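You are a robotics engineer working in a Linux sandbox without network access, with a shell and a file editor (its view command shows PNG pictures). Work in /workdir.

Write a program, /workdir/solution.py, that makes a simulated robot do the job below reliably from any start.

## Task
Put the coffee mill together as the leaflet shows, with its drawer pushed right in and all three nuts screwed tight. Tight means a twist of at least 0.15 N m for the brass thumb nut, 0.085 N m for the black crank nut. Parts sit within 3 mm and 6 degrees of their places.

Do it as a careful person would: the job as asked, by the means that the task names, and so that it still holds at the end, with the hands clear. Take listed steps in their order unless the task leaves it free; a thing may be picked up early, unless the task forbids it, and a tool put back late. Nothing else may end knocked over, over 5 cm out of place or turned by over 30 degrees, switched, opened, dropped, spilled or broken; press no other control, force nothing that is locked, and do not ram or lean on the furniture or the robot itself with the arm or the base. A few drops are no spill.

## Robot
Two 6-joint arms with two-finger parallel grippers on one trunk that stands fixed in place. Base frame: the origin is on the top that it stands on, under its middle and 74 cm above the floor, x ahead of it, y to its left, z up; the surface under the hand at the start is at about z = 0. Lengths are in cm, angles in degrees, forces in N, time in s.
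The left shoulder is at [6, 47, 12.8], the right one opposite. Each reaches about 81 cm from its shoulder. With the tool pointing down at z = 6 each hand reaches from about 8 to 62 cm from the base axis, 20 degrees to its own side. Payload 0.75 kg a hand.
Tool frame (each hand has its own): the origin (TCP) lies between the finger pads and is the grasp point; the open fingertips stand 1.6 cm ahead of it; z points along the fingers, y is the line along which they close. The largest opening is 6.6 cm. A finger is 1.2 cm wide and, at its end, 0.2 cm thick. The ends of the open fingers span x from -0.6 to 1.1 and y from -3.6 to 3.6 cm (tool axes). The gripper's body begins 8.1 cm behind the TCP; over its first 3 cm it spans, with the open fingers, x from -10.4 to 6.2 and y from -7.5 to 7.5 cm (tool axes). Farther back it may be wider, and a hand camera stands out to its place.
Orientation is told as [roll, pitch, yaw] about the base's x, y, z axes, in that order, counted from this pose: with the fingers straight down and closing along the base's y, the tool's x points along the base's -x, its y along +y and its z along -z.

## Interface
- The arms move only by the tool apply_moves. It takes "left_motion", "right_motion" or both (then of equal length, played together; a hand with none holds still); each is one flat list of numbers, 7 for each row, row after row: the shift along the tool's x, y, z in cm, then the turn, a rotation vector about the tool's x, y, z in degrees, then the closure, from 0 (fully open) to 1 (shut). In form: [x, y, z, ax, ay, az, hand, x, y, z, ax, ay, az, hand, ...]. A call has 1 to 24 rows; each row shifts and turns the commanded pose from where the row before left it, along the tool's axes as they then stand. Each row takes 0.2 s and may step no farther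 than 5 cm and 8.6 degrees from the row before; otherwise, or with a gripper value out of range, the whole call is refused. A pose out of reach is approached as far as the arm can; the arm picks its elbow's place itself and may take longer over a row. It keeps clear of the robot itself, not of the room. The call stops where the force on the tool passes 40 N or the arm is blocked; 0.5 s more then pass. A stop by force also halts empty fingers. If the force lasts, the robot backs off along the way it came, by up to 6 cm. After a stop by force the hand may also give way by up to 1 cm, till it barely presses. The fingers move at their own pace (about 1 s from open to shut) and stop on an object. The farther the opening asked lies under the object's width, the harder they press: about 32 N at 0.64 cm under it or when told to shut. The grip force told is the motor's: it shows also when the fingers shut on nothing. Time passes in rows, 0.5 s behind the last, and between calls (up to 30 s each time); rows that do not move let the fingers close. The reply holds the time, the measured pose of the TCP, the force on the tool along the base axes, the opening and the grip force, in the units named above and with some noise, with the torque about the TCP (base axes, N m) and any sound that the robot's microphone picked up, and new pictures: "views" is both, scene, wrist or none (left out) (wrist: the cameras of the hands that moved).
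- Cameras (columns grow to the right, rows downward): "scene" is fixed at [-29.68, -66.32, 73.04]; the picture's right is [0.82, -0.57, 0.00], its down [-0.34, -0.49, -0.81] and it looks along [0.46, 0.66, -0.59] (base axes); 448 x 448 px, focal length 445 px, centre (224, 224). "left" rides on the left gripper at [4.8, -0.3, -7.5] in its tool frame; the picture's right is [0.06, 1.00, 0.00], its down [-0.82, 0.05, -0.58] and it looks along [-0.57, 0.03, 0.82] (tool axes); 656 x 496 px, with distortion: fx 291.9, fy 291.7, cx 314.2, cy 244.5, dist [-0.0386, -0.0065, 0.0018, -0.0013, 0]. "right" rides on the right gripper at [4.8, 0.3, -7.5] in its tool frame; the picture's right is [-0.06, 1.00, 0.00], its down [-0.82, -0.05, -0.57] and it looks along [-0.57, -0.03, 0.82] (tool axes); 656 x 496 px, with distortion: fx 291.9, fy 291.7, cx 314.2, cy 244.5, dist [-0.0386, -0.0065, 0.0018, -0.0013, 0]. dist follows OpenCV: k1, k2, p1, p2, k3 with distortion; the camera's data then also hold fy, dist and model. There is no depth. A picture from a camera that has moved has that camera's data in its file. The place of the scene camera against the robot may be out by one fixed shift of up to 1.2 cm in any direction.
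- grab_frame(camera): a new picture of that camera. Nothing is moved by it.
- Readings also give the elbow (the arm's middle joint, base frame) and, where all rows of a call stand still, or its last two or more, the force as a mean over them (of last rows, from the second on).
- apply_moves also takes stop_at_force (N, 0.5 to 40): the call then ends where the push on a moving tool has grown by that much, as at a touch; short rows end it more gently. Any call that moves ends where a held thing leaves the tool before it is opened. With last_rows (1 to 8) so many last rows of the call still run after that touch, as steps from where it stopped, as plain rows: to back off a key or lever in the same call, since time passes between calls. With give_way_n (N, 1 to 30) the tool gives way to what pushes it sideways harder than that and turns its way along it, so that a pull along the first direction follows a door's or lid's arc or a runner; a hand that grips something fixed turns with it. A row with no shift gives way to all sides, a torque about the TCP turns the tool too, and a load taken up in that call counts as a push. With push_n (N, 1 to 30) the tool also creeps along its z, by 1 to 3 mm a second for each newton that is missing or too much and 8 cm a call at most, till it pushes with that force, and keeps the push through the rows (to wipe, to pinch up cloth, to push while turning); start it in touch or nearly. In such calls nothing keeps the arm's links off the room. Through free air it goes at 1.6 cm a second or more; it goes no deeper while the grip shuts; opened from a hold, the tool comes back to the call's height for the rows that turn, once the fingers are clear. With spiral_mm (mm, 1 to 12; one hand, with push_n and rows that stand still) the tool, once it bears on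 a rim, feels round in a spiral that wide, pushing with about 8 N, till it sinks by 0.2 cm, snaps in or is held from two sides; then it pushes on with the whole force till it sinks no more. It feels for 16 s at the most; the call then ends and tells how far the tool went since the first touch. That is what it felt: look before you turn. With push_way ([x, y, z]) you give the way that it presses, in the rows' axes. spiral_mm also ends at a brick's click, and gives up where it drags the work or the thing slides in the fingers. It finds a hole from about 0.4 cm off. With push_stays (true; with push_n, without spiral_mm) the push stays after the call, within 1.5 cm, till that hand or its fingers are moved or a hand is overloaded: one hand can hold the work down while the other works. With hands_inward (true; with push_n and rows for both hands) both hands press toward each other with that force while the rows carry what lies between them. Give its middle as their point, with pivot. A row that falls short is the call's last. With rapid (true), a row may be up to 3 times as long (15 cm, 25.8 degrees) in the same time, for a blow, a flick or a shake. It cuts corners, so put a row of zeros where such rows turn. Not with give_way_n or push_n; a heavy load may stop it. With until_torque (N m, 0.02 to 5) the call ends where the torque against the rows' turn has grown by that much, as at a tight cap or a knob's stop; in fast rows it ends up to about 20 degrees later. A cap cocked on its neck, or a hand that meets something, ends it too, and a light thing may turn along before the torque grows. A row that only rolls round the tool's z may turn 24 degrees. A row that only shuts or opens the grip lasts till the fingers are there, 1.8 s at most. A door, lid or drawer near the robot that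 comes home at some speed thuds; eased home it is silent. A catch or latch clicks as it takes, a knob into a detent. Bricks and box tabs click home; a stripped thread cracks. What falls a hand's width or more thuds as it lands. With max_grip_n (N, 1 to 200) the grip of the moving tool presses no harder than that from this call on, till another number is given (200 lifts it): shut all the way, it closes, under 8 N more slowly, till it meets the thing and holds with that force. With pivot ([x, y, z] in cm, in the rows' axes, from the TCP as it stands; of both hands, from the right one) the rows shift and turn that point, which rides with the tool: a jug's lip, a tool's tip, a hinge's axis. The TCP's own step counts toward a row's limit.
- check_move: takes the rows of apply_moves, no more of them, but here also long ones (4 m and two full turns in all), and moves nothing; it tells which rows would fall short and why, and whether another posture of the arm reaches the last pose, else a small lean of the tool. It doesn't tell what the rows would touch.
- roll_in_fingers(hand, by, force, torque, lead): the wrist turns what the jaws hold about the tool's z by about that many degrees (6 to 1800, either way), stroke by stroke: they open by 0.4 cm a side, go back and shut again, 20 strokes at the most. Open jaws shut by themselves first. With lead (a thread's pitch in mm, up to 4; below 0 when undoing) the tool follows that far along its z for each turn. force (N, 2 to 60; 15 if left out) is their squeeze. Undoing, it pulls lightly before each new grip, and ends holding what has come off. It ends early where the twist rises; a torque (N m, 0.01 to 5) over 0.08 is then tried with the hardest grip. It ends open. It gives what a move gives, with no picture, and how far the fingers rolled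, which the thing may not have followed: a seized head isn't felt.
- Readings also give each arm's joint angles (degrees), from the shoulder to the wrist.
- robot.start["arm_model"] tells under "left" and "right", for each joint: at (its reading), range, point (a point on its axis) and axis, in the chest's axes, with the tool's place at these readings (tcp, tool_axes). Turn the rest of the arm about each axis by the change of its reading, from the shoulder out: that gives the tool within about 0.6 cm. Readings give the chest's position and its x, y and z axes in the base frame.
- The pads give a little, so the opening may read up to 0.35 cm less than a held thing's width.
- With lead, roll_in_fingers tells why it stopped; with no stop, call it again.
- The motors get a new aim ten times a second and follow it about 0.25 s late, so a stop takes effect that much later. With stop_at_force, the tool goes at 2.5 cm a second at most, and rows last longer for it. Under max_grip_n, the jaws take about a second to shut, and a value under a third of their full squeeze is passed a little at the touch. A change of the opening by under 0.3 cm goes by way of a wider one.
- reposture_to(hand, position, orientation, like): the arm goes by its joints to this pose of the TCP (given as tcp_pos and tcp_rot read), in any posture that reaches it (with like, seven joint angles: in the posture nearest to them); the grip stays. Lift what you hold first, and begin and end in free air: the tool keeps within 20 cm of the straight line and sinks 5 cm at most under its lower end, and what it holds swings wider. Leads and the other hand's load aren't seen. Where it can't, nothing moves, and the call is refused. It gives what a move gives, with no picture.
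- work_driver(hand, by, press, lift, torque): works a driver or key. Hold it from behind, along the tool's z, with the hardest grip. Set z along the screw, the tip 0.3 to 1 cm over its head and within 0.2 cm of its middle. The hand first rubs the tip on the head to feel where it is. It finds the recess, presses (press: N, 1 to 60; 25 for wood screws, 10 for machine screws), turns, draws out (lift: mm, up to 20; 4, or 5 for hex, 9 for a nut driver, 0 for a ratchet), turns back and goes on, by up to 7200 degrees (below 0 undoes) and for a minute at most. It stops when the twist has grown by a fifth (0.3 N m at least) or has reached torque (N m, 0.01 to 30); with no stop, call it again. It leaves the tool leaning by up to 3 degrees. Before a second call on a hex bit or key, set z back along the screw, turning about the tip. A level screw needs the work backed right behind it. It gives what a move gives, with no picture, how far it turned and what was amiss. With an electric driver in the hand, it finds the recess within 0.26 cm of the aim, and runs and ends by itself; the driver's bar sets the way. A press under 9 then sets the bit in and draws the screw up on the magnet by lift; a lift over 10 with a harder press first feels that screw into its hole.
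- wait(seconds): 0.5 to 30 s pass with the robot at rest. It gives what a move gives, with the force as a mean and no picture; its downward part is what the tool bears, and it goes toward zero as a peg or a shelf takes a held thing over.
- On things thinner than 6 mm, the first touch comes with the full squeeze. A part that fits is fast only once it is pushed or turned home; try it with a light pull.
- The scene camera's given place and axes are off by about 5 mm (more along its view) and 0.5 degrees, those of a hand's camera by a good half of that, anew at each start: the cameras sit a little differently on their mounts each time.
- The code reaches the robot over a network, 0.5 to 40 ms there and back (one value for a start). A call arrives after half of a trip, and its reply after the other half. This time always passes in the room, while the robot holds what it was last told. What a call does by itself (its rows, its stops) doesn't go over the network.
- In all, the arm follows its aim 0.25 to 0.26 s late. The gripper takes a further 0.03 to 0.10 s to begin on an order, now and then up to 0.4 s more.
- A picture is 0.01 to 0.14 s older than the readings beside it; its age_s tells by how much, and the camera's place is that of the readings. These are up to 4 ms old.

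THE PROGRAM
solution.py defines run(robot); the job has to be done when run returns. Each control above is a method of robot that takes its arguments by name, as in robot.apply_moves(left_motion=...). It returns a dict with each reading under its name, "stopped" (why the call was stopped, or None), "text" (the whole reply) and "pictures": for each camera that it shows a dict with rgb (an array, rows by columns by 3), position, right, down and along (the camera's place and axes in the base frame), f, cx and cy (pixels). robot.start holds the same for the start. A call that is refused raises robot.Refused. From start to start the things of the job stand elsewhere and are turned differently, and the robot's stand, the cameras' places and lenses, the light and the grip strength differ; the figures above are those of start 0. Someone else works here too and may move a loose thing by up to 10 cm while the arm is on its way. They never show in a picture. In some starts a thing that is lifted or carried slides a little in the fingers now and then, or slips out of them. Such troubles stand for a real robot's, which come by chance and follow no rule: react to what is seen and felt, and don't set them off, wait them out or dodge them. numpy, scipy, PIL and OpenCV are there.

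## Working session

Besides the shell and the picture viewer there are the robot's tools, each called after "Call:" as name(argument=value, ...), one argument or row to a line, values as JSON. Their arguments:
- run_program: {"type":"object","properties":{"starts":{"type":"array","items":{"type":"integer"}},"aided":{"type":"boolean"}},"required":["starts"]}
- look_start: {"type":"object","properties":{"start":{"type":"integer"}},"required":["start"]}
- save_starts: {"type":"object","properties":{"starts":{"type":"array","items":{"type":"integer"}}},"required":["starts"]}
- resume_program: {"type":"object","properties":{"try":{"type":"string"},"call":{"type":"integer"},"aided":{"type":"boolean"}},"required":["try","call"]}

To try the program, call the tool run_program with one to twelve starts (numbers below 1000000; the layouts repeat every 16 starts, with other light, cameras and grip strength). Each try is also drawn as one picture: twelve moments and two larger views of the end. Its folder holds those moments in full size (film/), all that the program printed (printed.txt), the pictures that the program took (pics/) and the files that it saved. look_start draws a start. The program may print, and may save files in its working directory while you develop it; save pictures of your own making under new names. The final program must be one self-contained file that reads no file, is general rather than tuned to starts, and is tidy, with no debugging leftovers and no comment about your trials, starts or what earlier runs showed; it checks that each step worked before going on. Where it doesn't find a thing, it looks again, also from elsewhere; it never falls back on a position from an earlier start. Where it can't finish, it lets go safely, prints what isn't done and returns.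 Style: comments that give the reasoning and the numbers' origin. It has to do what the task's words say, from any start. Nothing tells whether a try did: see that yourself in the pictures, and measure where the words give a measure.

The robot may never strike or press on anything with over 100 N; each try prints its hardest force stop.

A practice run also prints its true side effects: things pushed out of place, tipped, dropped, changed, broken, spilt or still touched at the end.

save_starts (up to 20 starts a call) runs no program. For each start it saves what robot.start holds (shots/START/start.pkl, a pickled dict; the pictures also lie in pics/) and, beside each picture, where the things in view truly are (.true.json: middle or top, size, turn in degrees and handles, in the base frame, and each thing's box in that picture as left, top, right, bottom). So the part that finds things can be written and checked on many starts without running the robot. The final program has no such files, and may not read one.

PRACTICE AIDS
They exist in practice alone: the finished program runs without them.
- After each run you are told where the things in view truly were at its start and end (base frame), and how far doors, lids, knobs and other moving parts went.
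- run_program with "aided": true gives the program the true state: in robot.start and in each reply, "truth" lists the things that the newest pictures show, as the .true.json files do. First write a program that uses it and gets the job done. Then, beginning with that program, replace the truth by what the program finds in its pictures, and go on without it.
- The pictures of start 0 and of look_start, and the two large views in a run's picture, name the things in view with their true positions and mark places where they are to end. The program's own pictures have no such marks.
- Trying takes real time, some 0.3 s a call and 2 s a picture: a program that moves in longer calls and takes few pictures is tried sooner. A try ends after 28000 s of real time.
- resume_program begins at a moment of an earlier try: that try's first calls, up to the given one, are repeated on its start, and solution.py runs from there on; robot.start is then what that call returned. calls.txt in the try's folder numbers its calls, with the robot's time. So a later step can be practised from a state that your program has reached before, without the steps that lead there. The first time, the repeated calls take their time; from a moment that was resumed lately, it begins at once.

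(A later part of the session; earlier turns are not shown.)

```bash
cd /workdir && cat src/f_cell.py src/g_hand.py
```

```text
# ------------------------------------------------------------------------------- what stands where

class Cell:
    """The two arms and all that is known about the table."""

    def __init__(self, robot):
        self.robot = robot
        self.arms = self.left, self.right = Arm(robot, "left"), Arm(robot, "right")
        # The case is too wide for the hand, which pinches the wood between its bore and an edge of its top.
        self.case = Thing("case", CASE, period=90, grip=Grip(4.65, (0, 4.8, TOP - 1), (0, 180)))
        self.leaflet = Thing("leaflet", ROUND_LEAFLET, "steel", 0.3)
        self.hopper = Thing("hopper", HOPPER, "green", 0.4, 180, Grip(2.6, (0, 0, 3), (90, -90, 75, 105, -75, -105)))
        self.drawer = Thing("drawer", DRAWER, "beech", 2, 360, Grip(5.6, (1.9, 0, 2.3), (0,), shifts=(0, 3, 5)))
        self.block = Thing("spindle block", BLOCK, "beech", 1.5, 90)
        self.spindle = Thing("spindle", SPINDLE, "steel", 1, 60, Grip(1.04, (0, 0, 5.9)), [97])
        self.cover = Thing("cover", COVER, "brass", 0.2, 0, Grip(3.4, (0, 0, 0.5)))
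        self.crank = Thing("crank", CRANK, "steel", 0.4, 360, Grip(2.2, (0, 0, 0.25), (0, 180, 15, -15, 165, -165), 0.15))
        self.burr = Thing("ring burr", BURR, "black", 2.1, 0, Grip(4.8, (0, 0, 1.1)))
        self.collar = Thing("collar", COLLAR, "black", 0.6, 60, Grip(3.7, (0, 0, 0.2), range(-165, 180, 30), 0.15))
        self.crank_nut = Thing("crank nut", CRANK_NUT, "black", 1, 0, Grip(2.24, (0, 0, 0.25), ahead=0.1), [90])
        self.bush = Thing("bush", BUSH, "white", 1.7, 0, Grip(2.2, (0, 0, 1.05)), [90, 180])
        self.thumb_nuts = [Thing("thumb nut", THUMB_NUT, "brass", 2, 0, Grip(2.06, (0, 0, 1.1), ahead=0), [90, 180])
                           for _ in STUDS]
        # Large things are sought first: their knobs and bosses could pass for the small ones.
        self.loose = [self.hopper, self.drawer, self.block, self.spindle, self.cover, self.crank, self.burr,
                      self.collar, self.crank_nut, self.bush, *self.thumb_nuts]
        self.mounted = {}  # part: its pose in the case's axes
        self.surveyed = False

    def on_case(self, case=None, but=()):
        case = self.case.pose if case is None else case
        return [(part.shape, case @ pose) for part, pose in self.mounted.items() if part not in but]

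    def known(self, but=()):
        """(shape, pose) of everything whose place is known."""
        things = [thing for thing in (self.case, self.leaflet, *self.loose) if thing.pose is not None and thing not in but]
        return [(MAST, frame()), *((ARM_FOOT, flat(*arm.hinges[0, :2])) for arm in self.arms),
                *((thing.shape, thing.pose) for thing in things), *self.on_case(but=but)]

    def cloud(self, but=(), more=()):
        """Points on everything that a hand must keep clear of, and on more (shape, pose)."""
        points = [apply(pose, shape.cloud) for shape, pose in (*self.known(but), *more)] + [WALL.cloud]
        points += [apply(flat(*arm.hinges[0, :2]), KEEP_OUT.cloud) for arm in self.arms]
        if not self.surveyed:  # parts are under 13 cm high, and the leaflet stands at the far side
            points += [Shape(box(-6, 45, -40, 40, 12, 13), box(38, 55, -55, 8, 0, 27), pitch=9).cloud]
        return cKDTree(np.concatenate(points), leafsize=32, balanced_tree=False)

    def rest(self, arm):
        if norm((arm.tool - arm.rest_pose())[:3, 3]) > 2:
            arm.travel(arm.rest_pose(), self.cloud())

    def other(self, arm):
        return self.right if arm is self.left else self.left

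    def nearest_arm(self, pose):
        return min(self.arms, key=lambda arm: norm(arm.hinges[0] - pose[:3, 3]))

    def view_from(self, arm, target, distance, yaw, lean=0, above=22):
        """A picture of a target, from as near the wanted side as the arm can get; None if it can't."""
        cloud = self.cloud()
        for turn, more in itertools.product((0, 20, -20, 45, -45), (0, 7, -7, 15, -15)):
            pose = arm.viewpoint(target, distance, yaw + turn, lean + more, above)
            path = arm.clearance(pose, cloud) > 1.5 and arm.route(pose, cloud)
            if path:
                arm.travel(pose, cloud, path)
                return arm.look()
        return None

    def tour(self, arm, stops, turn=0):
        """Pictures from a list of stops given for the left arm; the right arm's are their mirror image."""
        self.rest(self.other(arm))
        views = [self.view_from(arm, (x, y * arm.side, z), distance, (yaw + turn) * arm.side, lean, above)
                 for (x, y, z), distance, yaw, lean, above in stops]
        return [view for view in views if view]

    def survey(self):
        """Finds the case, learns the arms' errors from it, and finds the parts."""
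        # target, distance, yaw, lean, degrees above the picture's middle
        middle = [((19, 0, TOP), 23, -70, 0, 12), ((19, 0, TOP), 20, -10, 0, 10), ((19, 0, TOP), 20, -135, 0, 8)]
        views, sightings = [], []
        for arm in self.arms:
            for turn in (0, 25, -25):
                new = self.tour(arm, middle, turn)
                views += new
                sightings += filter(None, map(discover_case, new))
                if sum(fit.view.arm is arm for fit in sightings) >= 3:
                    break
            else:
                raise Trouble(f"the {arm.name} hand's camera does not find the case")
            views += self.tour(arm, self.SIDE_STOPS)
        sightings = face_case(sightings)
        self.case.pose, misfits = calibrate(sightings)
        while misfits.max() > 4 and len(sightings) > 4:  # one that disagrees is a wrong fit
            del sightings[misfits.argmax()]
            self.case.pose, misfits = calibrate(sightings)
        for view in views:
            view.pose = view.arm.tool_at(view.joints) @ view.arm.mount
        search = Search(views, self.known())
        place = likely_places(search.evidence(self.leaflet), LEAFLET, range(-12, 13, 2), 1)[0][1]
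        fit = locate(LEAFLET, place, [view for view in views if in_camera(view, [(LEAFLET, place)])], search.known,
                     (12, 8, 5, 3, 2, 1.2), 0.5)
        self.leaflet.pose = fit.pose if fit.score > 0.5 else place
        search.account_for(self.leaflet.shape, self.leaflet.pose)
        self.surveyed = True
        self.identify(search, self.loose)

    SIDE_STOPS = [((6, 12, 0), 30, -100, 0, 22), ((7, 22, 0), 28, -170, 0, 22), ((20, 20, 0), 30, -170, 0, 24),
                  ((5, 30, 0), 28, -100, 14, 24), ((20, 30, 0), 29, -60, 10, 24), ((32, 16, 0), 31, -20, 0, 24)]

    def spindle_in_block(self, views):
        """Polished steel shows poorly, so the spindle is sought where its block is.  Returns its fit, or None."""
        if self.block.pose is None:
            return None
        block = [(BLOCK, self.block.pose)]
        fits = [locate(SPINDLE, raised(self.block.pose, 0.7), [view], block, (5, 3, 2, 1, 0.8))
                for view in views if in_camera(view, block)]
        self.spindle.lie(0)
        return max((fit for fit in fits if fit.score > 0.4 or not self.spindle.astray),
                   key=lambda fit: fit.score, default=None)

    def identify(self, search, things):
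        for thing in things:
            fit = thing is self.spindle and self.spindle_in_block(search.views) or search.find(thing)
            thing.pose = fit.pose if fit else None
            if fit:
                search.account_for(thing.shape, thing.pose)


# ---------------------------------------------------------------------------------- taking and placing

LEANS = (0, -12, 12, -24, 24, -35, 35, -6, 6, -45, 45)  # of the hand, in the order in which they are tried
SLIGHT_LEANS = (0, -12, 12, -6, 6)  # with more, pressing a part home tends to tip it in the fingers
TURNING_LEANS = (45, -45)  # taken with the one and put down with the other, a part makes a quarter turn
ROOMY, TIGHT = 0.8, 0.25  # room round the hand: beyond all errors of its place, and the least worth trying


class Handling(Cell):
    """Picks parts off the table and brings them somewhere."""

    def ease(self, arm, pose, width, cloud, above=3.5, needed=TIGHT):
        """How well a pose suits an arm that comes from above: its room, less a little for a wound-up wrist."""
        joints = arm.joints_for(pose)
        if joints is None or arm.joints_for(raised(pose, above)) is None:
            return None
        room = arm.clearance(pose, cloud, min(width, OPEN), enough=1.5)
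        for opening in (width, width - 1.6):  # the robot shuns its mast by its own readings, with open or shut fingers
            if room > needed:
                room = distance_to(MAST_CLOUD, hand_boxes(min(opening, OPEN)), arm.chain(joints)[0], room)
        return room - abs(joints[5]) / 150 if room > needed else None

    def chooser(self, thing, goals, height):
        """A function of arm and hold: (ease, goal) for the goal that is easiest to come down to, or None."""
        cloud = self.cloud(but=[thing])

        def choose(arm, hold):
            eases = [(self.ease(arm, raised(goal @ hold, 1.5), thing.grip.width + 1, cloud, max(height, 3.5)), goal)
                     for goal in goals]
            return max((entry for entry in eases if entry[0] is not None), key=lambda entry: entry[0], default=None)

        return choose

    def grasps(self, thing, cloud, needed, choose=None, leans=LEANS, shifts=(0,)):
        """Yields (arm, hold) that suit both the thing's place and a goal: upright first, the nearer arm first."""
        for arm in sorted(self.arms, key=lambda arm: norm(arm.hinges[0] - thing.pose[:3, 3])):
            for lean in leans:
                holds = [flat(shift, 0) @ thing.hold(yaw, lean) for yaw in thing.grip.yaws for shift in shifts]
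                eases = [self.ease(arm, thing.pose @ hold, thing.grip.width + 1.6, cloud, needed=needed) for hold in holds]
                ranked = []
                for ease, k in sorted(((ease, k) for k, ease in enumerate(eases) if ease is not None), reverse=True)[:5]:
                    there = choose(arm, holds[k]) if choose else (0,)
                    if there:
                        ranked.append((ease + there[0], k))
                yield from ((arm, holds[k]) for _, k in sorted(ranked, reverse=True))

    def spot(self, arm, thing):
        """Looks at a thing from where the hand is.  Returns how far it is from where it was thought to be."""
        view, before, toppled = arm.look(), thing.pose, thing.toppled
        sought = self.block if thing is self.spindle and not toppled else thing
        search = Search([view], self.known(but=[thing, sought]))
        fit = search.judge(sought, sought.pose)
        if not fit:  # its place is hidden from here; the fingers will tell
            return 0.0
        if fit.score >= 0.6:  # colours are unsure in the hand's shadow: at the known place, edges do
            fit.worth = fit.score
        if fit.score < 0.6 or sought.astray:
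            fit = search.find(sought, fit)
        sought.pose = fit and fit.pose
        if sought is not thing:
            fit = self.spindle_in_block([view])
        if not fit:
            thing.lose(before)
            return np.inf
        thing.pose = fit.pose
        if thing is self.collar:  # its notches repeat every 30 degrees, the hole in it every 60
            fits = [locate(COLLAR, fit.pose @ flat(0, 0, yaw), [view], [], (3, 2, 1, 0.8)) for yaw in range(-10, 50, 10)]
            thing.pose = max(fits, key=lambda fit: fit.outlines[0].match(fit.x)).pose
        if thing.toppled != toppled or (thing.period > 60 and abs(wrap(gap(thing.pose, before)[5], thing.period)) > 20):
            return np.inf  # it needs another hold
        return norm((thing.pose - before)[:2, 3])

    def seek(self, thing):
        """Looks for a thing that is not where it was: round that place first, then all over the table."""
        sought = [self.block, thing] if thing is self.spindle and self.block.pose is None else [thing]
        near = sorted(self.arms, key=lambda arm: norm(arm.hinges[0, :2] - thing.last_seen))
        target = (*thing.last_seen, 0)
        heading = bearing(near[0].hinges[0], thing.last_seen)
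        self.rest(near[1])
        views = []
        for look in (lambda: [self.view_from(near[0], target, 29, heading + turn, above=16) for turn in (-45, 45)],
                     lambda: self.tour(near[0], self.SIDE_STOPS), lambda: self.tour(near[1], self.SIDE_STOPS),
                     lambda: self.tour(near[0], self.SIDE_STOPS, 40), lambda: self.tour(near[1], self.SIDE_STOPS, 40)):
            views = views[-8:] + [view for view in look() if view]
            if views:
                self.identify(Search(views, self.known(but=sought)), sought)
            if thing.pose is not None:
                return
        raise Trouble(f"the {thing.name} is nowhere to be seen")

    def seek_missing(self):
        """What has not been seen would not be kept clear of."""
        for thing in self.loose:
            if thing.pose is None:
                self.seek(thing)

    def reach_for(self, thing, choose, leans, shunned=()):
        """Brings an open hand over the thing.  Returns (arm, hold), or None if only shunned tool poses would suit."""
        cloud, others, shifts = self.cloud(), self.cloud(but=[thing]), (0,) if choose else thing.grip.shifts
        grasps = (itertools.islice(self.grasps(thing, others, room, choose, leans, shifts), 30)
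                  for room in (ROOMY, (ROOMY + TIGHT) / 2, TIGHT))
        for arm, hold in itertools.chain(*grasps):
            if any(norm(gap(thing.pose @ hold, tool) / [1, 1, 1, 8, 8, 8]) < 1 for tool in shunned):
                continue
            self.rest(self.other(arm))
            hover = raised(thing.pose @ hold, thing.shape.bounds[1, 2] - thing.grip.point[2] + 2)
            if thing is self.spindle:  # open fingers pass down along its shaft
                hover = raised(thing.pose @ hold, 3.5)
            arm.closure = 0.0
            path = arm.route(hover, cloud)
            beyond = frame(-0.3 * (UP + arm.outward(hover[:3, 3])))  # a little deeper, and nearer to the robot
            down = path and arm.line(hover, beyond @ thing.pose @ hold, path[-1])
            if down and arm.allows(path + down):
                arm.travel(hover, cloud, path)
                return arm, hold
        return None

    def pick(self, arm, thing, hold):
        """Brings a hand that is over a thing down to it by sight, and lifts it.  False if that does not work."""
        height = (arm.tool - thing.pose @ hold)[2, 3]
        if self.spot(arm, thing) > 1:
            return False
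        goal = thing.aim(hold, arm.tool)
        arm.slide(raised(goal, height))
        arm.closure = max(0.0, 1 - (thing.grip.width + 1.8) / OPEN)
        if arm.glide(goal, 1.1, 1.5) and self.spot(arm, thing) < 0.6 and arm.glide(thing.aim(hold, arm.tool), 0):
            if self.seize(arm, thing, thing.pose):
                thing.pose = None
                arm.slide(raised(arm.tool, 2.5), pace=0.3)
                self.check_load(arm, arm.look())
                return True
            arm.grip(max(arm.width, thing.grip.width) + 1.4)
            thing.lose(thing.pose)
        arm.slide(raised(arm.tool, height), pace=0.4)
        return False

    def take(self, thing, choose=None, leans=LEANS):
        """Picks a thing up anyhow, or else upright and so that a goal can be chosen.  Returns the arm that holds it."""
        def can_turn(arm, hold):
            return (0,) if thing.turns_with(hold) else None

        failed = []
        for _ in range(9):
            if thing.pose is None:
                self.seek(thing)
            turning = choose and thing.toppled
            wanted = (can_turn, TURNING_LEANS) if turning else (choose, leans)
            reached = failed and self.reach_for(thing, *wanted, failed) or self.reach_for(thing, *wanted)
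            if not reached and choose:  # it lies awkwardly: take it anyhow and put it somewhere handier
                self.put_down(self.take(thing))
                continue
            if not reached:  # perhaps it is not where it seemed to be
                thing.lose(thing.pose)
                break
            arm, hold = reached
            tool = thing.pose @ hold
            if not self.pick(arm, thing, hold):
                failed.append(tool)
                continue
            if turning:
                arm.grasp = thing.righted(arm.grasp)
                thing.lie(thing.toppled - 1)
            if not turning or thing is self.spindle:  # it can't stand by itself, and goes in with a leaning hand too
                return arm
            self.put_down(arm)
        raise Trouble(f"the {thing.name} could not be picked up")

    def seize(self, arm, thing, pose):
        """Shuts the fingers on a thing that stands at a pose.  False if what they hold is not as wide as it."""
        arm.grip(0)
        if abs(arm.width - thing.grip.width) > 0.5:
            return False
        arm.held, arm.grasp = thing, inv(arm.tool) @ pose
        arm.grasp[1, 3] -= apply(arm.grasp, thing.grip.point)[1]  # the jaws draw it to their middle
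        return True

    def put_down(self, arm):
        """Stands the held part on a free spot in the middle of the arm's side of the table."""
        thing, cloud = arm.held, self.cloud()
        spots = np.array([(x, y * arm.side, 2) for x in range(8, 34, 2) for y in range(14, 38, 2)])
        merit = np.minimum(cloud.query(spots)[0], 8) - 0.1 * norm(spots - (19, 22 * arm.side, 2), axis=1)
        middle = flat(*-thing.shape.bounds.mean(0)[:2])
        places = [[flat(x, y, yaw) @ middle for yaw in range(0, 360, 30)] for x, y, _ in spots[np.argsort(-merit)[:30]]]
        places = [[goal for goal in goals if distance_to(cloud, thing.shape.bounds[None], goal, 2) > 1.5] for goals in places]
        if thing is self.spindle:  # it only stands in its block
            places = [thing.alike(raised(self.block.pose, 0.7))]
        holds = [thing.hold(yaw, lean) for yaw in thing.grip.yaws for lean in TURNING_LEANS]
        holds = [hold for hold in holds if thing.toppled and thing.turns_with(hold)]
        while places:
            goals = [goal for goal in places.pop(0) if not holds  # what has toppled must lie so that it can be turned
                     or any(self.ease(arm, goal @ hold, thing.grip.width + 1.6, cloud) is not None for hold in holds)]
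            best = self.chooser(thing, goals, 3)(arm, inv(arm.grasp))
            path = best and arm.route(raised(best[1] @ inv(arm.grasp), 3), cloud)
            if not path:
                continue
            arm.travel(None, cloud, path)
            self.check_load(arm, arm.look())
            goal = best[1] @ inv(arm.grasp)
            if arm.glide(goal, 0.3, 0.6) or (arm.tool - goal)[2, 3] < 0.9:
                arm.press(2, 0.3)
                thing.pose = best[1]
                self.let_go(arm, thing.shape.bounds[1, 2] - thing.grip.point[2] + 1.5)
                return
            arm.slide(raised(arm.tool, 3), pace=0.4)  # something is in the way there
            places = [[other for other in goals if norm((other - best[1])[:2, 3]) > 5] for goals in places]
        raise Trouble(f"there is no room to put the {thing.name} down")

    def check_hold(self, arm):
        """Raises Trouble if the held part has slipped out: the fingers then shut farther than its width."""
        thing = arm.held
        if arm.width < thing.grip.width - 0.6:
            arm.held, thing.last_seen = None, arm.tool[:2, 3]
            raise Trouble(f"the {thing.name} has left the fingers")

    def check_load(self, arm, view):
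        """Finds how the held part lies in the fingers now."""
        self.check_hold(arm)
        thing = arm.held
        middle = frame((thing.grip.ahead, 0, FINGERTIP - 0.4))
        hiding = in_camera(view, [(CASE, self.case.pose), *self.on_case(but=[thing])])

        def grasp(x):
            return middle @ twist(x) @ inv(middle) @ arm.grasp

        def fitted(sigma, blurs, starts):
            return best_fit(lambda: [Outline(view, thing.shape, lambda x: inv(arm.mount) @ grasp(x), hiding)],
                            starts, sigma, blurs, 0.75)

        fit = fitted([0.1, 0.05, 0.05, 0.5, 1, 2], (3, 2, 1.5, 1, 0.8), [np.zeros(6)])
        if fit.score < 0.7:  # it can slide along the pads and turn about the line between them
            slips = [np.array([x, 0, z, 0, tip, 0]) for x, z, tip in
                     ((0, 0, 0), (0, 0.3, 0), (0.3, 0, 0), (-0.3, 0, 0), (0, 0, 10), (0, 0, -10))]
            tells = fit.count > 100  # an outline as small as the crank nut's dome tells neither tilt nor distance
            wide = fitted([0.4, 0.05, 0.4, 1, 12, 6] if tells else [0.03, 0.05, 0.4, 0.5, 0.5, 2], (9, 6, 4, 2, 1, 0.8), slips)
            fit = wide if wide.score > fit.score + 0.08 else fit
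        if fit.score < 0.5:  # it may have gone only just now, before the fingers could follow
            arm.grip(0)
            self.check_hold(arm)
        arm.grasp = grasp(fit.x)
        return fit

    def let_go(self, arm, rise, play=1.4):
        """Opens the fingers by some play and lifts them off the part."""
        arm.grip(arm.width + play)
        arm.held = None
        arm.slide(raised(arm.tool, rise), pace=0.4)
```

```bash
cd /workdir && sed -n 1,290p src/h_mill.py
```

```text
# --------------------------------------------------------------------------------------- the assembly

OFFERED = 12.3  # from home: the drawer's far end then clears the case's overhanging top by 1 cm
LEDGE = 1.2  # the height at which the drawer runs
ENTERED = 5.3  # from home: the fingers that hold the drawer then are 0.6 cm from that top
DRAWER_LEAN = -15  # shows the hand's camera the opening, and lets the fingers get nearer to it
STROKE = 160  # the wrist rolls 175 degrees either way
PLAY = 13  # how far collar and crank turn either way on the spindle's hexagon

# What helps a part that sticks.  Feeling round suits small parts only: it tips large ones in the fingers.
SMALL = {"spiral_mm": 4}, {"spiral_mm": 6}
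KEYED = {"turn": 40}, {"turn": -45}, {"turn": -30}  # a hexagon meets its hole somewhere within 60 degrees


def standing(case):
    """A pose of the case, set level on the table under the middle of its top."""
    return flat(*apply(case, (0, 0, TOP))[:2], yaw_of(case))


def clear_of_case(tool, width, case, needed=1.2):
    return box_distance(hand_boxes(min(width, OPEN)), apply(inv(tool) @ case, CASE.cloud[::3])) > needed


class Assembly(Handling):
    """The leaflet's steps."""

    case_home, case_lost = None, False

    def sight(self, arm, but=()):
        """Looks at the mill.  Returns the picture and the case's pose as this arm has it here."""
        view = arm.look()
        if arm.held:
            self.check_load(arm, view)
        base = inv(view.pose) @ self.case.pose
        parts = {self.case: np.eye(4), **self.mounted}

        def outline(part):
            others = [(other.shape, base @ pose) for other, pose in parts.items() if other is not part]
            return Outline(view, part.shape, lambda x: base @ about_top(x) @ parts[part], others + arm.load_in_view(),
                           wood_inside if part is self.case else any_step)

        large = [part for part in (self.case, self.hopper, self.cover) if part in parts and part not in but]

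        def fitted(steps, blurs):
            starts = [np.zeros(6)] + [sign * np.eye(6)[k] * step for k, step in steps.items() for sign in (1, -1)]
            return best_fit(lambda: [outline(part) for part in large], starts, [0.5, 0.5, 0.15, 0.4, 0.4, 2], blurs, 0.75)

        # A wide search can take one of the case's parallel edges for the next, so narrow ones come first.
        fit = fitted({0: 0.6, 1: 0.6}, (5, 3, 2, 1, 0.8))
        if fit.score < 0.7:
            fit = max(fit, fitted({5: 4, 0: 1.3, 1: 1.3}, (9, 6, 4, 2, 1, 0.8)), key=lambda fit: fit.score)
        if fit.score < 0.45:
            self.case_lost = True
            raise Trouble("the mill is not where it was")
        case = self.case.pose @ about_top(fit.x)
        self.case.pose = standing(case)
        return view, case

    def inspect(self, view, case, part, sigma):
        """Fits a mounted part, which may have shifted."""
        base = inv(view.pose) @ case
        others = [(shape, inv(view.pose) @ pose) for shape, pose in self.on_case(case, but=[part])]
        fit = Fit([Outline(view, part.shape, lambda x: base @ self.mounted[part] @ twist(x),
                           [(CASE, base), *others, *view.arm.load_in_view()])], np.zeros(6), sigma, (5, 3, 2, 1, 0.8))
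        fit.pose = self.mounted[part] @ twist(fit.x)
        return fit

    def sight_seat(self, arm, seat):
        """Where this arm has a seat, which is given in the case's axes."""
        view, case = self.sight(arm)
        if self.crank in self.mounted:  # so high up, the case's outline is out by up to 0.3 cm, the crank's by 0.1
            fit = self.inspect(view, case, self.crank, [0.2, 0.2, 0.1, 1, 1, 8])
            if fit.score > 0.6:
                case = case @ flat(*fit.pose[:2, 3])
        return case @ seat

    def line_up(self, arm, seat, height):
        """Brings the held part down to a height over its seat (in the case's axes), by sight.

        Returns the tool's pose for that seat.
        """
        for attempt in range(4):
            goal = self.sight_seat(arm, seat) @ inv(arm.grasp)
            off = gap(raised(goal, height + 1.2), arm.tool)
            if norm(off[:2]) > 0.3 or norm(off[3:]) > 1.5 or off[2] > 0.4:
                arm.slide(raised(goal, height + 1.2))
                if norm(off[:2]) > 0.6 or norm(off[3:]) > 3:
                    continue
            if arm.glide(goal, height) and norm((arm.tool @ arm.grasp - goal @ arm.grasp)[:2, 3]) < 0.08 + 0.03 * attempt:
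                break
        return goal

    def push_down(self, arm, goal, depth, tricks):
        """Presses the held part toward a goal, with one trick after the other where it sticks.  Returns the height left."""
        height = (arm.tool - goal)[2, 3]
        for trick in ({}, *tricks):
            sinking = True
            while sinking:
                arm.press(4, height, **trick)
                before, height, trick = height, (arm.tool - goal)[2, 3], {}
                self.check_hold(arm)
                if height < depth:
                    return height
                sinking = height < before - 0.3
        return height

    def insert(self, arm, seat, gate, depth, tricks):
        """Pushes the held part to within a depth of its seat.  A close fit begins at the height `gate`."""
        part = arm.held
        for aside in ((0, 0), (0, 0), (0.1, 0), (-0.1, 0), (0, 0.1), (0, -0.1)):  # sight can be a millimetre out
            goal = self.line_up(arm, flat(*aside) @ seat, gate + 0.25)
            if (arm.tool - goal)[2, 3] > gate + 0.75:  # caught on the spindle's tip, where pressing would only tip it
                continue
            arm.slide(raised(goal, gate - 0.2), pace=0.5)  # pressing drifts aside, so the fit is entered first
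            height = self.push_down(arm, goal, depth, tricks)
            if height < depth:  # the hand also sinks where the part tips or slides in the fingers, or goes beside a stud
                off = gap(inv(self.sight_seat(arm, seat)) @ arm.tool @ arm.grasp, np.eye(4))
                say("SUNK", height, off, *_true(arm.held.name))
                if off[2] < depth + 0.2 and norm(off[3:5]) < 8 and norm(off[:2]) < 0.42:
                    return goal
            elif height < gate - 1.5:  # it is through this fit, and has met another
                gate = height + 0.1
            arm.slide(raised(arm.tool, gate + 1.4 - height), pace=0.3)
            if part is self.crank_nut:  # its dome doesn't show how pressing has left it in the fingers
                break
        if part in (self.crank_nut, *self.thumb_nuts):  # a new grip sets it straight
            self.put_down(arm)
        raise Trouble(f"the {part.name} does not go in")

    def bring(self, part, seats, height):
        """Takes a part and carries it to a height over the handiest of its seats.  Returns arm and seat."""
        choose = self.chooser(part, [self.case.pose @ seat for seat in seats], height)
        leans = {self.drawer: [DRAWER_LEAN], self.spindle: LEANS}.get(part, SLIGHT_LEANS)
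        arm = next((arm for arm in self.arms if arm.held is part), None) or self.take(part, choose, leans)
        best, cloud = not part.toppled and choose(arm, inv(arm.grasp)), self.cloud()
        path = best and arm.route(raised(best[1] @ inv(arm.grasp), height), cloud)
        if not path:
            self.put_down(arm)
            raise Trouble(f"the {part.name} lay wrong in the fingers")
        arm.travel(None, cloud, path)
        return arm, inv(self.case.pose) @ best[1]

    def check_seat(self, arm, part, slack=0.35):
        """Looks whether a part that has been let go sits right, and again from higher up if it seems not to.

        Returns that, and where it is.  The fit puts well seated parts up to 0.15 cm high and 4 degrees aslant.
        """
        arm.grip(OPEN)
        for rise in (0, 2.5):
            if rise:
                arm.slide(raised(arm.tool, rise))
            view, case = self.sight(arm, but=[part])
            fit = self.inspect(view, case, part, [0.05, 0.05, slack * 0.6, 2, 2, 1])
            if fit.score > 0.5 and fit.x[2] < slack and norm(fit.x[3:5]) < 5:
                if part in (self.hopper, self.cover):  # later fits lean on these, so their play must be known
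                    self.mounted[part] = flat(*fit.pose[:2, 3], yaw_of(fit.pose), self.mounted[part][2, 3])
                if self.spindle in self.mounted:
                    self.mounted[self.spindle] = self.inspect(view, case, self.spindle, [0.02, 0.02, 0.03, 2, 2, 3]).pose
                return True, case @ fit.pose
        return False, case @ fit.pose

    def mount(self, part, seat, clear, gate, depth=0.25, tricks=()):
        """Lowers a part onto its seat.  Above the height `clear` it touches nothing."""
        arm, seat = self.bring(part, part.alike(seat), clear + 1.5)
        if clear > gate + 1.2:
            over = seat
            if self.spindle in self.mounted:  # first over the spindle's tip, wherever that leans
                over = frame((*(apply(self.mounted[self.spindle], (0, 0, 11.85)) - seat[:3, 3])[:2], 0)) @ seat
            if not arm.glide(self.line_up(arm, over, clear + 0.3), gate + 1.4, 1.2):
                raise Trouble(f"the {part.name} is caught above its seat")
        for _ in range(3):
            goal = self.insert(arm, seat, gate, depth, tricks)
            if tricks is KEYED:  # to and fro brings the spindle, with its play, to the seat's heading too
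                axis = frame((goal @ arm.grasp)[:3, 3])
                goal = raised(goal, (arm.tool - goal)[2, 3])
                for turn in (2 * PLAY, -PLAY, 0):
                    arm.slide(axis @ flat(0, 0, turn) @ inv(axis) @ goal, pace=0.6)
            self.mounted[part], left_at = seat, arm.tool
            self.let_go(arm, 3.5)
            seated, pose = self.check_seat(arm, part)
            if seated:
                return
            del self.mounted[part]  # it is cocked: draw it out again
            arm.grip(part.grip.width + 1.4)
            arm.glide(left_at, 0, 1)
            if not self.seize(arm, part, pose):
                break
            arm.slide(raised(arm.tool, gate + 0.5), pace=0.3)
        raise Trouble(f"the {part.name} does not sit right")

    # The drawer

    def case_is_at(self, goal, share=1.0):
        off = gap(goal, self.case.pose)
        return norm(off[:2]) < 0.8 * share and abs(off[5]) < 3 * share

    def move_case(self, goal):
        """Draws the case over the table to a pose."""
        if self.case_is_at(goal):
            return
        arm, cloud = self.left, self.cloud(but=[self.case])
        holds = [side @ self.case.hold(yaw) for side in self.case.alike(np.eye(4)) for yaw in self.case.grip.yaws]
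        eases = [[self.ease(arm, pose @ hold, OPEN, cloud) for pose in (self.case.pose, goal)] for hold in holds]
        ranked = sorted((-min(pair), k) for k, pair in enumerate(eases) if None not in pair)
        if not ranked:
            raise Trouble("no hand can move the case")
        hold = holds[ranked[0][1]]
        self.rest(self.other(arm))
        arm.closure = 0.0
        arm.travel(raised(self.case.pose @ hold, 4), self.cloud())
        case = self.sight(arm)[1]
        arm.slide(raised(case @ hold, 3))
        if not arm.glide(case @ hold, 0, 0.6):
            raise Trouble("the fingers don't get into the case's bore")
        arm.grip(0)
        if abs(arm.width - self.case.grip.width) < 0.5:
            for _ in range(6):  # the hand trails by up to 3 cm, and the case turns some 5 degrees in the pinch
                pinch = inv(arm.tool) @ self.case.pose
                arm.slide(goal @ inv(pinch), pace=0.25)
                self.case.pose = standing(arm.tool @ pinch)
                self.sight(arm)
                if self.case_is_at(goal, 0.4):
                    break
        self.let_go(arm, 4)
        self.sight(arm)
        if not self.case_is_at(goal):
            raise Trouble("the case has not followed the hand")

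    def places_for_case(self, turns):
        """Yields the poses that the case can be drawn to without touching anything, the nearest first."""
        here, others = self.case.pose, self.cloud(but=[self.case])
        least = min(ROOMY, distance_to(others, CASE.bounds[None], here, 1))
        moves = itertools.product(range(-2, 8), range(-6, 7), turns)
        for dx, dy, turn in sorted(moves, key=lambda move: norm(np.divide(move, (4, 4, 25)))):
            case = frame((dx, dy, 0)) @ here @ flat(0, 0, turn)
            if all(distance_to(others, CASE.bounds[None], between(here, case, share), 1) >= least for share in (1, 0.7, 0.4)):
                yield case

    def room_to_take(self, part):
        """The case's nearest pose in which a hand gets at a part well, or else at all; None if there is none."""
        others = self.cloud(but=[self.case, part])
        places = list(self.places_for_case([0]))
        for needed in (ROOMY + 0.2, ROOMY - 0.2, TIGHT + 0.05):
            tools = [part.pose @ hold for _, hold in self.grasps(part, others, needed, shifts=part.grip.shifts)]
            for case in places:  # the case may come to stand 0.4 cm off
                if any(clear_of_case(tool, part.grip.width + 1.6, case, needed + 0.4) for tool in tools):
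                    return case
        return None

    def free_parts(self):
        """Sets aside what lies so near the mast that no hand would get at it well once the mill has grown."""
        if self.case_home is None:  # a little toward the middle, so that both arms reach all of it
            self.case_home = frame((0, -np.clip(self.case.pose[1, 3], -2, 2), 0)) @ self.case.pose
        mill = [(CASE, self.case_home), (HOPPER, self.case_home @ flat(0, 0, -45, TOP))]
        fixed = self.cloud(but=[self.case, *self.loose], more=mill)
        for arm in self.arms:
            if arm.held:
                self.put_down(arm)
        for part in self.loose:
            if part.grip and part.pose is not None and not any(self.grasps(part, fixed, ROOMY)):
                case = self.room_to_take(part)
                if case is not None:
                    self.move_case(case)
                    self.put_down(self.take(part))

    def drawer_at(self, distance):
        """The drawer's pose in the case's axes when it is a distance from home."""
        return flat(FRONT - distance, 0, 0, LEDGE)

    def can_offer(self, arm, case):
        """Whether an arm can hold the drawer before the opening of a case that stands so."""
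        here, self.case.pose = self.case.pose, case
        offered, cloud = case @ self.drawer_at(OFFERED), self.cloud(but=[self.drawer])
        self.case.pose = here
        tool = offered @ self.drawer.hold(0, DRAWER_LEAN)
        return (distance_to(cloud, DRAWER.bounds[None], raised(offered, 1), 1) > 0.6
                and self.ease(arm, raised(tool, 1.5), OPEN, cloud) is not None and arm.route(raised(tool, 1), cloud))

    def room_for_drawer(self, arm):
        """The case's nearest pose in which the drawer can be offered to it: the mast stands close before its front."""
        others = self.cloud(but=[self.case, self.drawer])
        picking = self.drawer.pose @ self.drawer.hold(0, DRAWER_LEAN)
        for case in self.places_for_case(range(-60, 61, 4)):
            if (distance_to(others, DRAWER.bounds[None], case @ self.drawer_at(OFFERED), 2) >= 1.5
                    and clear_of_case(picking, OPEN, case)
                    and all(self.can_offer(arm, case @ flat(0, 0, error)) for error in (3, -3))):
                return case
        raise Trouble("there is no room to put the drawer in")

    def enter_drawer(self, arm):
```

```bash
cd /workdir && sed -n 291,560p src/h_mill.py
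```

```text
        """Rests the held drawer's far end on the ledge before the opening, and slides it half way in."""
        length = DRAWER.bounds[1, 0]
        dipped = frame((length, 0, -0.25), (0, 3, 0)) @ frame((-length, 0, 0))  # so that the far end finds the floor
        for aside in (0, 0, 0.2, -0.2):
            for _ in range(3):
                case = self.sight(arm)[1]
                back, slope = -case[:3, 0], unit(case[:3, 2] * 0.6 - case[:3, 0])
                ledge = case @ self.drawer_at(length + 0.3) @ frame((0, aside, 0)) @ dipped @ inv(arm.grasp)
                off = gap(frame(1.5 * slope) @ ledge, arm.tool)
                arm.slide(frame(1.5 * slope) @ ledge)
                if norm(off[:3]) < 0.5 and norm(off[3:]) < 1.5:
                    break
            arm.glide(ledge, 0, back=slope)
            # The opening leaves it 0.1 cm a side.  The wiggle swings the far end by 0.3 cm, so that it finds its way in.
            arm.slide(frame(-1.9 * back - 0.1 * UP) @ ledge, pace=1 / 60, wiggle=2.2)
            drawer = inv(self.sight(arm)[1]) @ arm.tool @ arm.grasp
            say("ENTER", drawer[:3, 3], rotvec(drawer), *_true("drawer"), *_true("case"))
            if drawer[0, 3] + length > FRONT + 0.6:  # else it has only pushed the case along
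                onward = (ledge - arm.tool)[:3, 3] @ back + FRONT - drawer[0, 3] - ENTERED
                arm.glide(frame(-onward * back) @ ledge, 0, 0.7, back)  # along the line that has worked
                return
            arm.slide(frame(1.5 * slope) @ ledge, pace=0.4)
        raise Trouble("the drawer does not go in")

    def fit_drawer(self):
        """Turns the case clear of the mast and puts the drawer half way in."""
        if not any(arm.held for arm in self.arms):
            if self.drawer.pose is None:
                self.seek(self.drawer)
            arm = self.nearest_arm(self.drawer.pose)
            if not self.can_offer(arm, self.case.pose):
                self.move_case(self.room_for_drawer(arm))
        arm, _ = self.bring(self.drawer, [self.drawer_at(OFFERED)], 1)
        self.enter_drawer(arm)
        self.mounted[self.drawer] = self.drawer_at(FRONT - (inv(self.sight(arm)[1]) @ arm.tool @ arm.grasp)[0, 3])
        self.let_go(arm, 3.5)

    def push_drawer(self):
        """Eases the drawer home with shut fingers on its knob, till the case itself gives way a little."""
        tip = hand_pose((DRAWER.bounds[0, 0], 0, 2.2), 0, -18) @ frame((0.2, 0, -FINGERTIP))
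        arm = self.nearest_arm(self.case.pose @ self.mounted[self.drawer])
        self.rest(self.other(arm))
        for pushes in range(4):
            arm.closure = 0.0
            arm.travel(raised(self.case.pose @ self.mounted[self.drawer] @ frame((-1.3, 0, 0)) @ tip, 3.5), self.cloud())
            view, case = self.sight(arm)
            left = FRONT - self.inspect(view, case, self.drawer, [1, 0.05, 0.05, 0.3, 1, 0.5]).pose[0, 3]
            self.mounted[self.drawer] = self.drawer_at(left)
            say("GAP", left, *_true("drawer"), *_true("case"))
            if left < 0.1 + 0.12 * pushes:  # a drawer that is home shows a gap of about 0.15 cm
                return
            goal, back = case @ self.drawer_at(-0.3) @ tip, -case[:3, 0]
            arm.grip(0)
            arm.glide(case @ self.drawer_at(left + 1) @ tip, 0, 1.2)
            arm.glide(goal, 1, 0.8, back)
            arm.glide(goal, 0, 0.3, back)
            self.mounted[self.drawer] = self.drawer_at(max(0, (arm.tool - goal)[:3, 3] @ back - 0.3))
            arm.slide(frame(1.3 * back) @ arm.tool, pace=0.4)
        raise Trouble("the drawer does not go right in")

    # The nuts

    def hold_crank(self):
        """Forks the right hand round the crank's knob, lying nearly level to stay under the other hand's sweep."""
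        arm = self.right
        knob = apply(self.case.pose @ self.mounted[self.crank], (6.24, 0, 2.2))
        heading = bearing(arm.hinges[0], knob)
        fork = hand_pose(knob, heading, -75) @ frame((-0.35, 0, 0.5 - FINGERTIP))
        self.rest(self.left)
        arm.closure = 0.0
        arm.travel(raised(fork, 3), self.cloud(), near=np.array([heading * arm.axes[0, 2], 0, 130, 0, -25, 0]))
        if not arm.glide(fork, 0, 1):
            raise Trouble("the hand does not get at the crank's knob")
        say("FORK", arm.joints, gap(arm.tool, fork), *_true("crank"))
        arm.grip(0, 5)
        width = arm.width
        arm.grip(width + 0.5)
        say("FORKED", width, *_true("crank"), *_true("case"))
        if abs(width - 1.85) > 0.5:
            raise Trouble("the crank's knob is not between the fingers")

    def centre_on(self, arm, nut, height):
        """Puts the open hand, wound back, round a nut at a height over its seat.  Returns its pose for the seat."""
        seat = self.mounted[nut]
        above = raised(self.case.pose @ seat @ nut.hold(0), height + 2.5)
        arm.closure = 1 - (nut.grip.width + 1.2) / OPEN
        if norm((arm.tool - above)[:2, 3]) > 1:
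            arm.travel(hand_pose(above[:3, 3], bearing(arm.hinges[0], above[:2, 3])), self.cloud())
        else:
            arm.slide(hand_pose(above[:3, 3], yaw_of(arm.tool @ frame(turn=FINGERS_DOWN))))
        arm.roll(-STROKE - arm.wound)
        for _ in range(3):
            axis = self.sight(arm)[1] @ seat
            goal = axis @ nut.hold(yaw_of(inv(axis) @ arm.tool @ frame(turn=FINGERS_DOWN)))
            arm.slide(raised(goal, height + 1.8))
            arm.glide(goal, height)
            if norm((arm.tool - goal)[:2, 3]) < 0.1:
                break
        return goal

    def twist_home(self, arm, torque):
        """Turns on with the full grip in small steps, as only a resting wrist reads its torque well.  True if tight."""
        arm.grip(0)
        start, twists = arm.wound, [0.0] * 4  # each reading scatters by 0.02 N m, so four are averaged
        while arm.wound < STROKE + 8 and (arm.wound < start + 25 or np.mean(twists[-4:]) > 0.4 * torque):
            arm.roll(2.5)
            twists.append(-arm.torque @ arm.reading[:3, 2])
            say("  TWIST", arm.wound, twists[-1], *_true(self._nut), *_true("spindle"), *_true("crank"), _txt(arm.reply))
            if np.mean(twists[-4:]) > torque:
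                return True
        return False

    def tighten(self, arm, nut, height, torque):
        """Runs a nut down its thread, whose pitch is 0.1 cm, from a height over its seat, and twists it tight."""
        goal, misses = self.centre_on(arm, nut, height), 0
        for _ in range(18):
            arm.grip(0, 10)  # a light grip slips at the seat, where the wrist overshoots its stop
            off = (arm.tool - goal)[:3, 3]
            misses = misses + 1 if arm.width < nut.grip.width - 0.6 else 0
            if misses > 1:
                del self.mounted[nut]
                raise Trouble(f"the {nut.name} is not on its thread")
            level = max(height - 0.5, -0.2) < off[2] < height + 0.5  # any lower, they would pinch what is under it
            if not level or norm(off[:2]) > 0.5 or abs(arm.width - nut.grip.width) > 0.35:
                say("DRIFT", off, height, arm.width)
                arm.grip(nut.grip.width + 1.2)
                goal = self.centre_on(arm, nut, height)
                continue
            sink = min(0.08, height)
            advance = np.clip(off[2] - height + sink, -0.1, 0.25)  # the aim wanders a little from call to call
            height -= sink
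            stopped = arm.roll(STROKE - arm.wound, advance, until_torque=0.07)
            say("STROKE", (arm.tool - goal)[:3, 3], height, arm.width, arm.wound, arm.torque, arm.force.round(), _txt(arm.reply), *_true(nut.name), *_true("spindle"), *_true("case"))
            if (stopped or -arm.torque @ arm.reading[:3, 2] > 0.1) and self.twist_home(arm, torque):
                return
            arm.grip(nut.grip.width + 0.9)
            arm.roll(-STROKE - arm.wound)
        raise Trouble(f"the {nut.name} does not get tight")

    def settle_crank(self, arm):
        """Sets spindle, collar and crank straight again, by turning the tight crank nut back and forth.

        In tightening, the fork has yielded by some 7 degrees, and the spindle is wedged 5 past its play in the crank.
        """
        if arm.wound < 60 - STROKE:
            arm.grip(self.crank_nut.grip.width + 0.9)
            arm.roll(60)
            arm.grip(0)
        arm.roll(-7 - 5 - PLAY)
        say("UNWEDGED", arm.torque, *_true("spindle"), *_true("collar"), *_true("crank"), *_true("crank nut"))
        self.right.grip(self.right.width + 3)
        for turn in (-PLAY - 8, 2 * PLAY + 8, -PLAY - 3):  # drags the two too far, then straight, then centres the spindle
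            arm.roll(turn)
        say("SETTLED", *_true("spindle"), *_true("collar"), *_true("crank"), *_true("crank nut"))

    def screw_on(self, nut, seat, gate, torque):
        """Sets a nut on its stud, whose thread takes it 0.7 cm over its seat, and turns it till it is tight."""
        self._nut = nut.name
        if nut not in self.mounted:
            arm, seat = self.bring(nut, nut.alike(seat), gate + 1.5)
            self.insert(arm, seat, gate, 0.9, SMALL)
            self.mounted[nut] = seat
            self.let_go(arm, 2.5, 1.2)
        if nut is self.crank_nut:  # the spindle would turn along
            self.hold_crank()
            arm = self.left
        else:
            arm = self.nearest_arm(self.case.pose @ seat)
            self.rest(self.other(arm))
        self.tighten(arm, nut, 0.5, torque)
        if nut is self.crank_nut:
            self.settle_crank(arm)
        self.let_go(arm, 3.5)
        if not self.check_seat(arm, nut, 1 if nut is self.crank_nut else 0.6)[0]:  # a dome shows its height poorly
            raise Trouble(f"the {nut.name} is not down on its seat")
        if nut is self.crank_nut:
            self.rest(self.left)
            self.let_go(self.right, 3.5)

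    def steps(self):
        def seat(z, yaw=-90):
            return flat(0, 0, yaw, z)

        return [("survey", self.survey),
                ("finding all parts", self.seek_missing),
                ("parts within reach", self.free_parts),
                ("drawer", self.fit_drawer),
                ("drawer right in", self.push_drawer),
                ("case back in its place", lambda: self.move_case(self.case_home)),
                ("spindle", lambda: self.mount(self.spindle, seat(6.4), 3.6, 1.1)),
                ("ring burr", lambda: self.mount(self.burr, seat(8.6), 9.7, 1.4, 0.8)),
                ("hopper", lambda: self.mount(self.hopper, seat(TOP, -45), 8.3, 1.7)),
                ("first thumb nut", lambda: self.screw_on(self.thumb_nuts[0], flat(*STUDS[0], 0, 10.42), 1.3, 0.21)),
                ("second thumb nut", lambda: self.screw_on(self.thumb_nuts[1], flat(*STUDS[1], 0, 10.42), 1.3, 0.21)),
                ("bush", lambda: self.mount(self.bush, seat(13.2), 5.1, 4.1, tricks=SMALL)),
                ("cover", lambda: self.mount(self.cover, seat(14), 4.3, 1.2)),
                ("collar", lambda: self.mount(self.collar, seat(15.25), 3, 2, tricks=KEYED)),
                ("crank", lambda: self.mount(self.crank, seat(16.15), 2.1, 1.1, tricks=KEYED)),
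                ("crank nut", lambda: self.screw_on(self.crank_nut, seat(17.08), 1.2, 0.12)),
                ("hands clear", self.withdraw)]

    def withdraw(self):
        """Takes both hands out of the way, with any load; empty fingers first open round what they may be at."""
        for arm in self.arms:
            if not arm.held:
                arm.grip(arm.width + 1.4)
            self.rest(arm)

    def find_case(self):
        """Looks from above for a case that may have been moved.  It is taken to have turned by under 45 degrees."""
        self.withdraw()
        for arm, yaw in itertools.product(self.arms, (-70, -25)):
            if not arm.held:
                self.rest(self.other(arm))
                view = self.view_from(arm, apply(self.case.pose, (0, 0, TOP)), 27, yaw * arm.side, above=12)
                fit = view and discover_case(view)
                if fit:
                    turn = wrap(yaw_of(fit.pose) - yaw_of(self.case.pose), 90)
                    self.case.pose = flat(*apply(fit.pose, (0, 0, TOP))[:2], yaw_of(self.case.pose) + turn)
                    return

    def recover(self):
        """After trouble: learns whether a load is still held, frees empty hands, and finds the mill if it is lost."""
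        for arm in self.arms:
            arm.lead = np.zeros(6)
            if arm.held:
                arm.grip(0)
                try:
                    self.check_hold(arm)
                except Trouble as trouble:
                    print(trouble)
        if not any(arm.held for arm in self.arms):
            self.withdraw()
        if self.case_lost:
            self.find_case()
            self.case_lost = False

    def give_up(self):
        for arm in self.arms:
            if arm.held:
                self.put_down(arm)
        self.withdraw()

    def persist(self, step):
        """Does a step, with up to five new beginnings.  False if it never works."""
        for attempt in range(6):
            try:
                if attempt:
                    self.recover()
                step()
                return True
            except (Trouble, self.robot.Refused) as trouble:
                print(trouble)
        return False


def run(robot):
    job = Assembly(robot)
    steps = job.steps()
    while steps and job.persist(steps[0][1]):
        del steps[0]
    if steps:
        job.persist(job.give_up)
        print("Not done:", ", ".join(name for name, _ in steps))
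    else:
        print("The mill is put together.")
```

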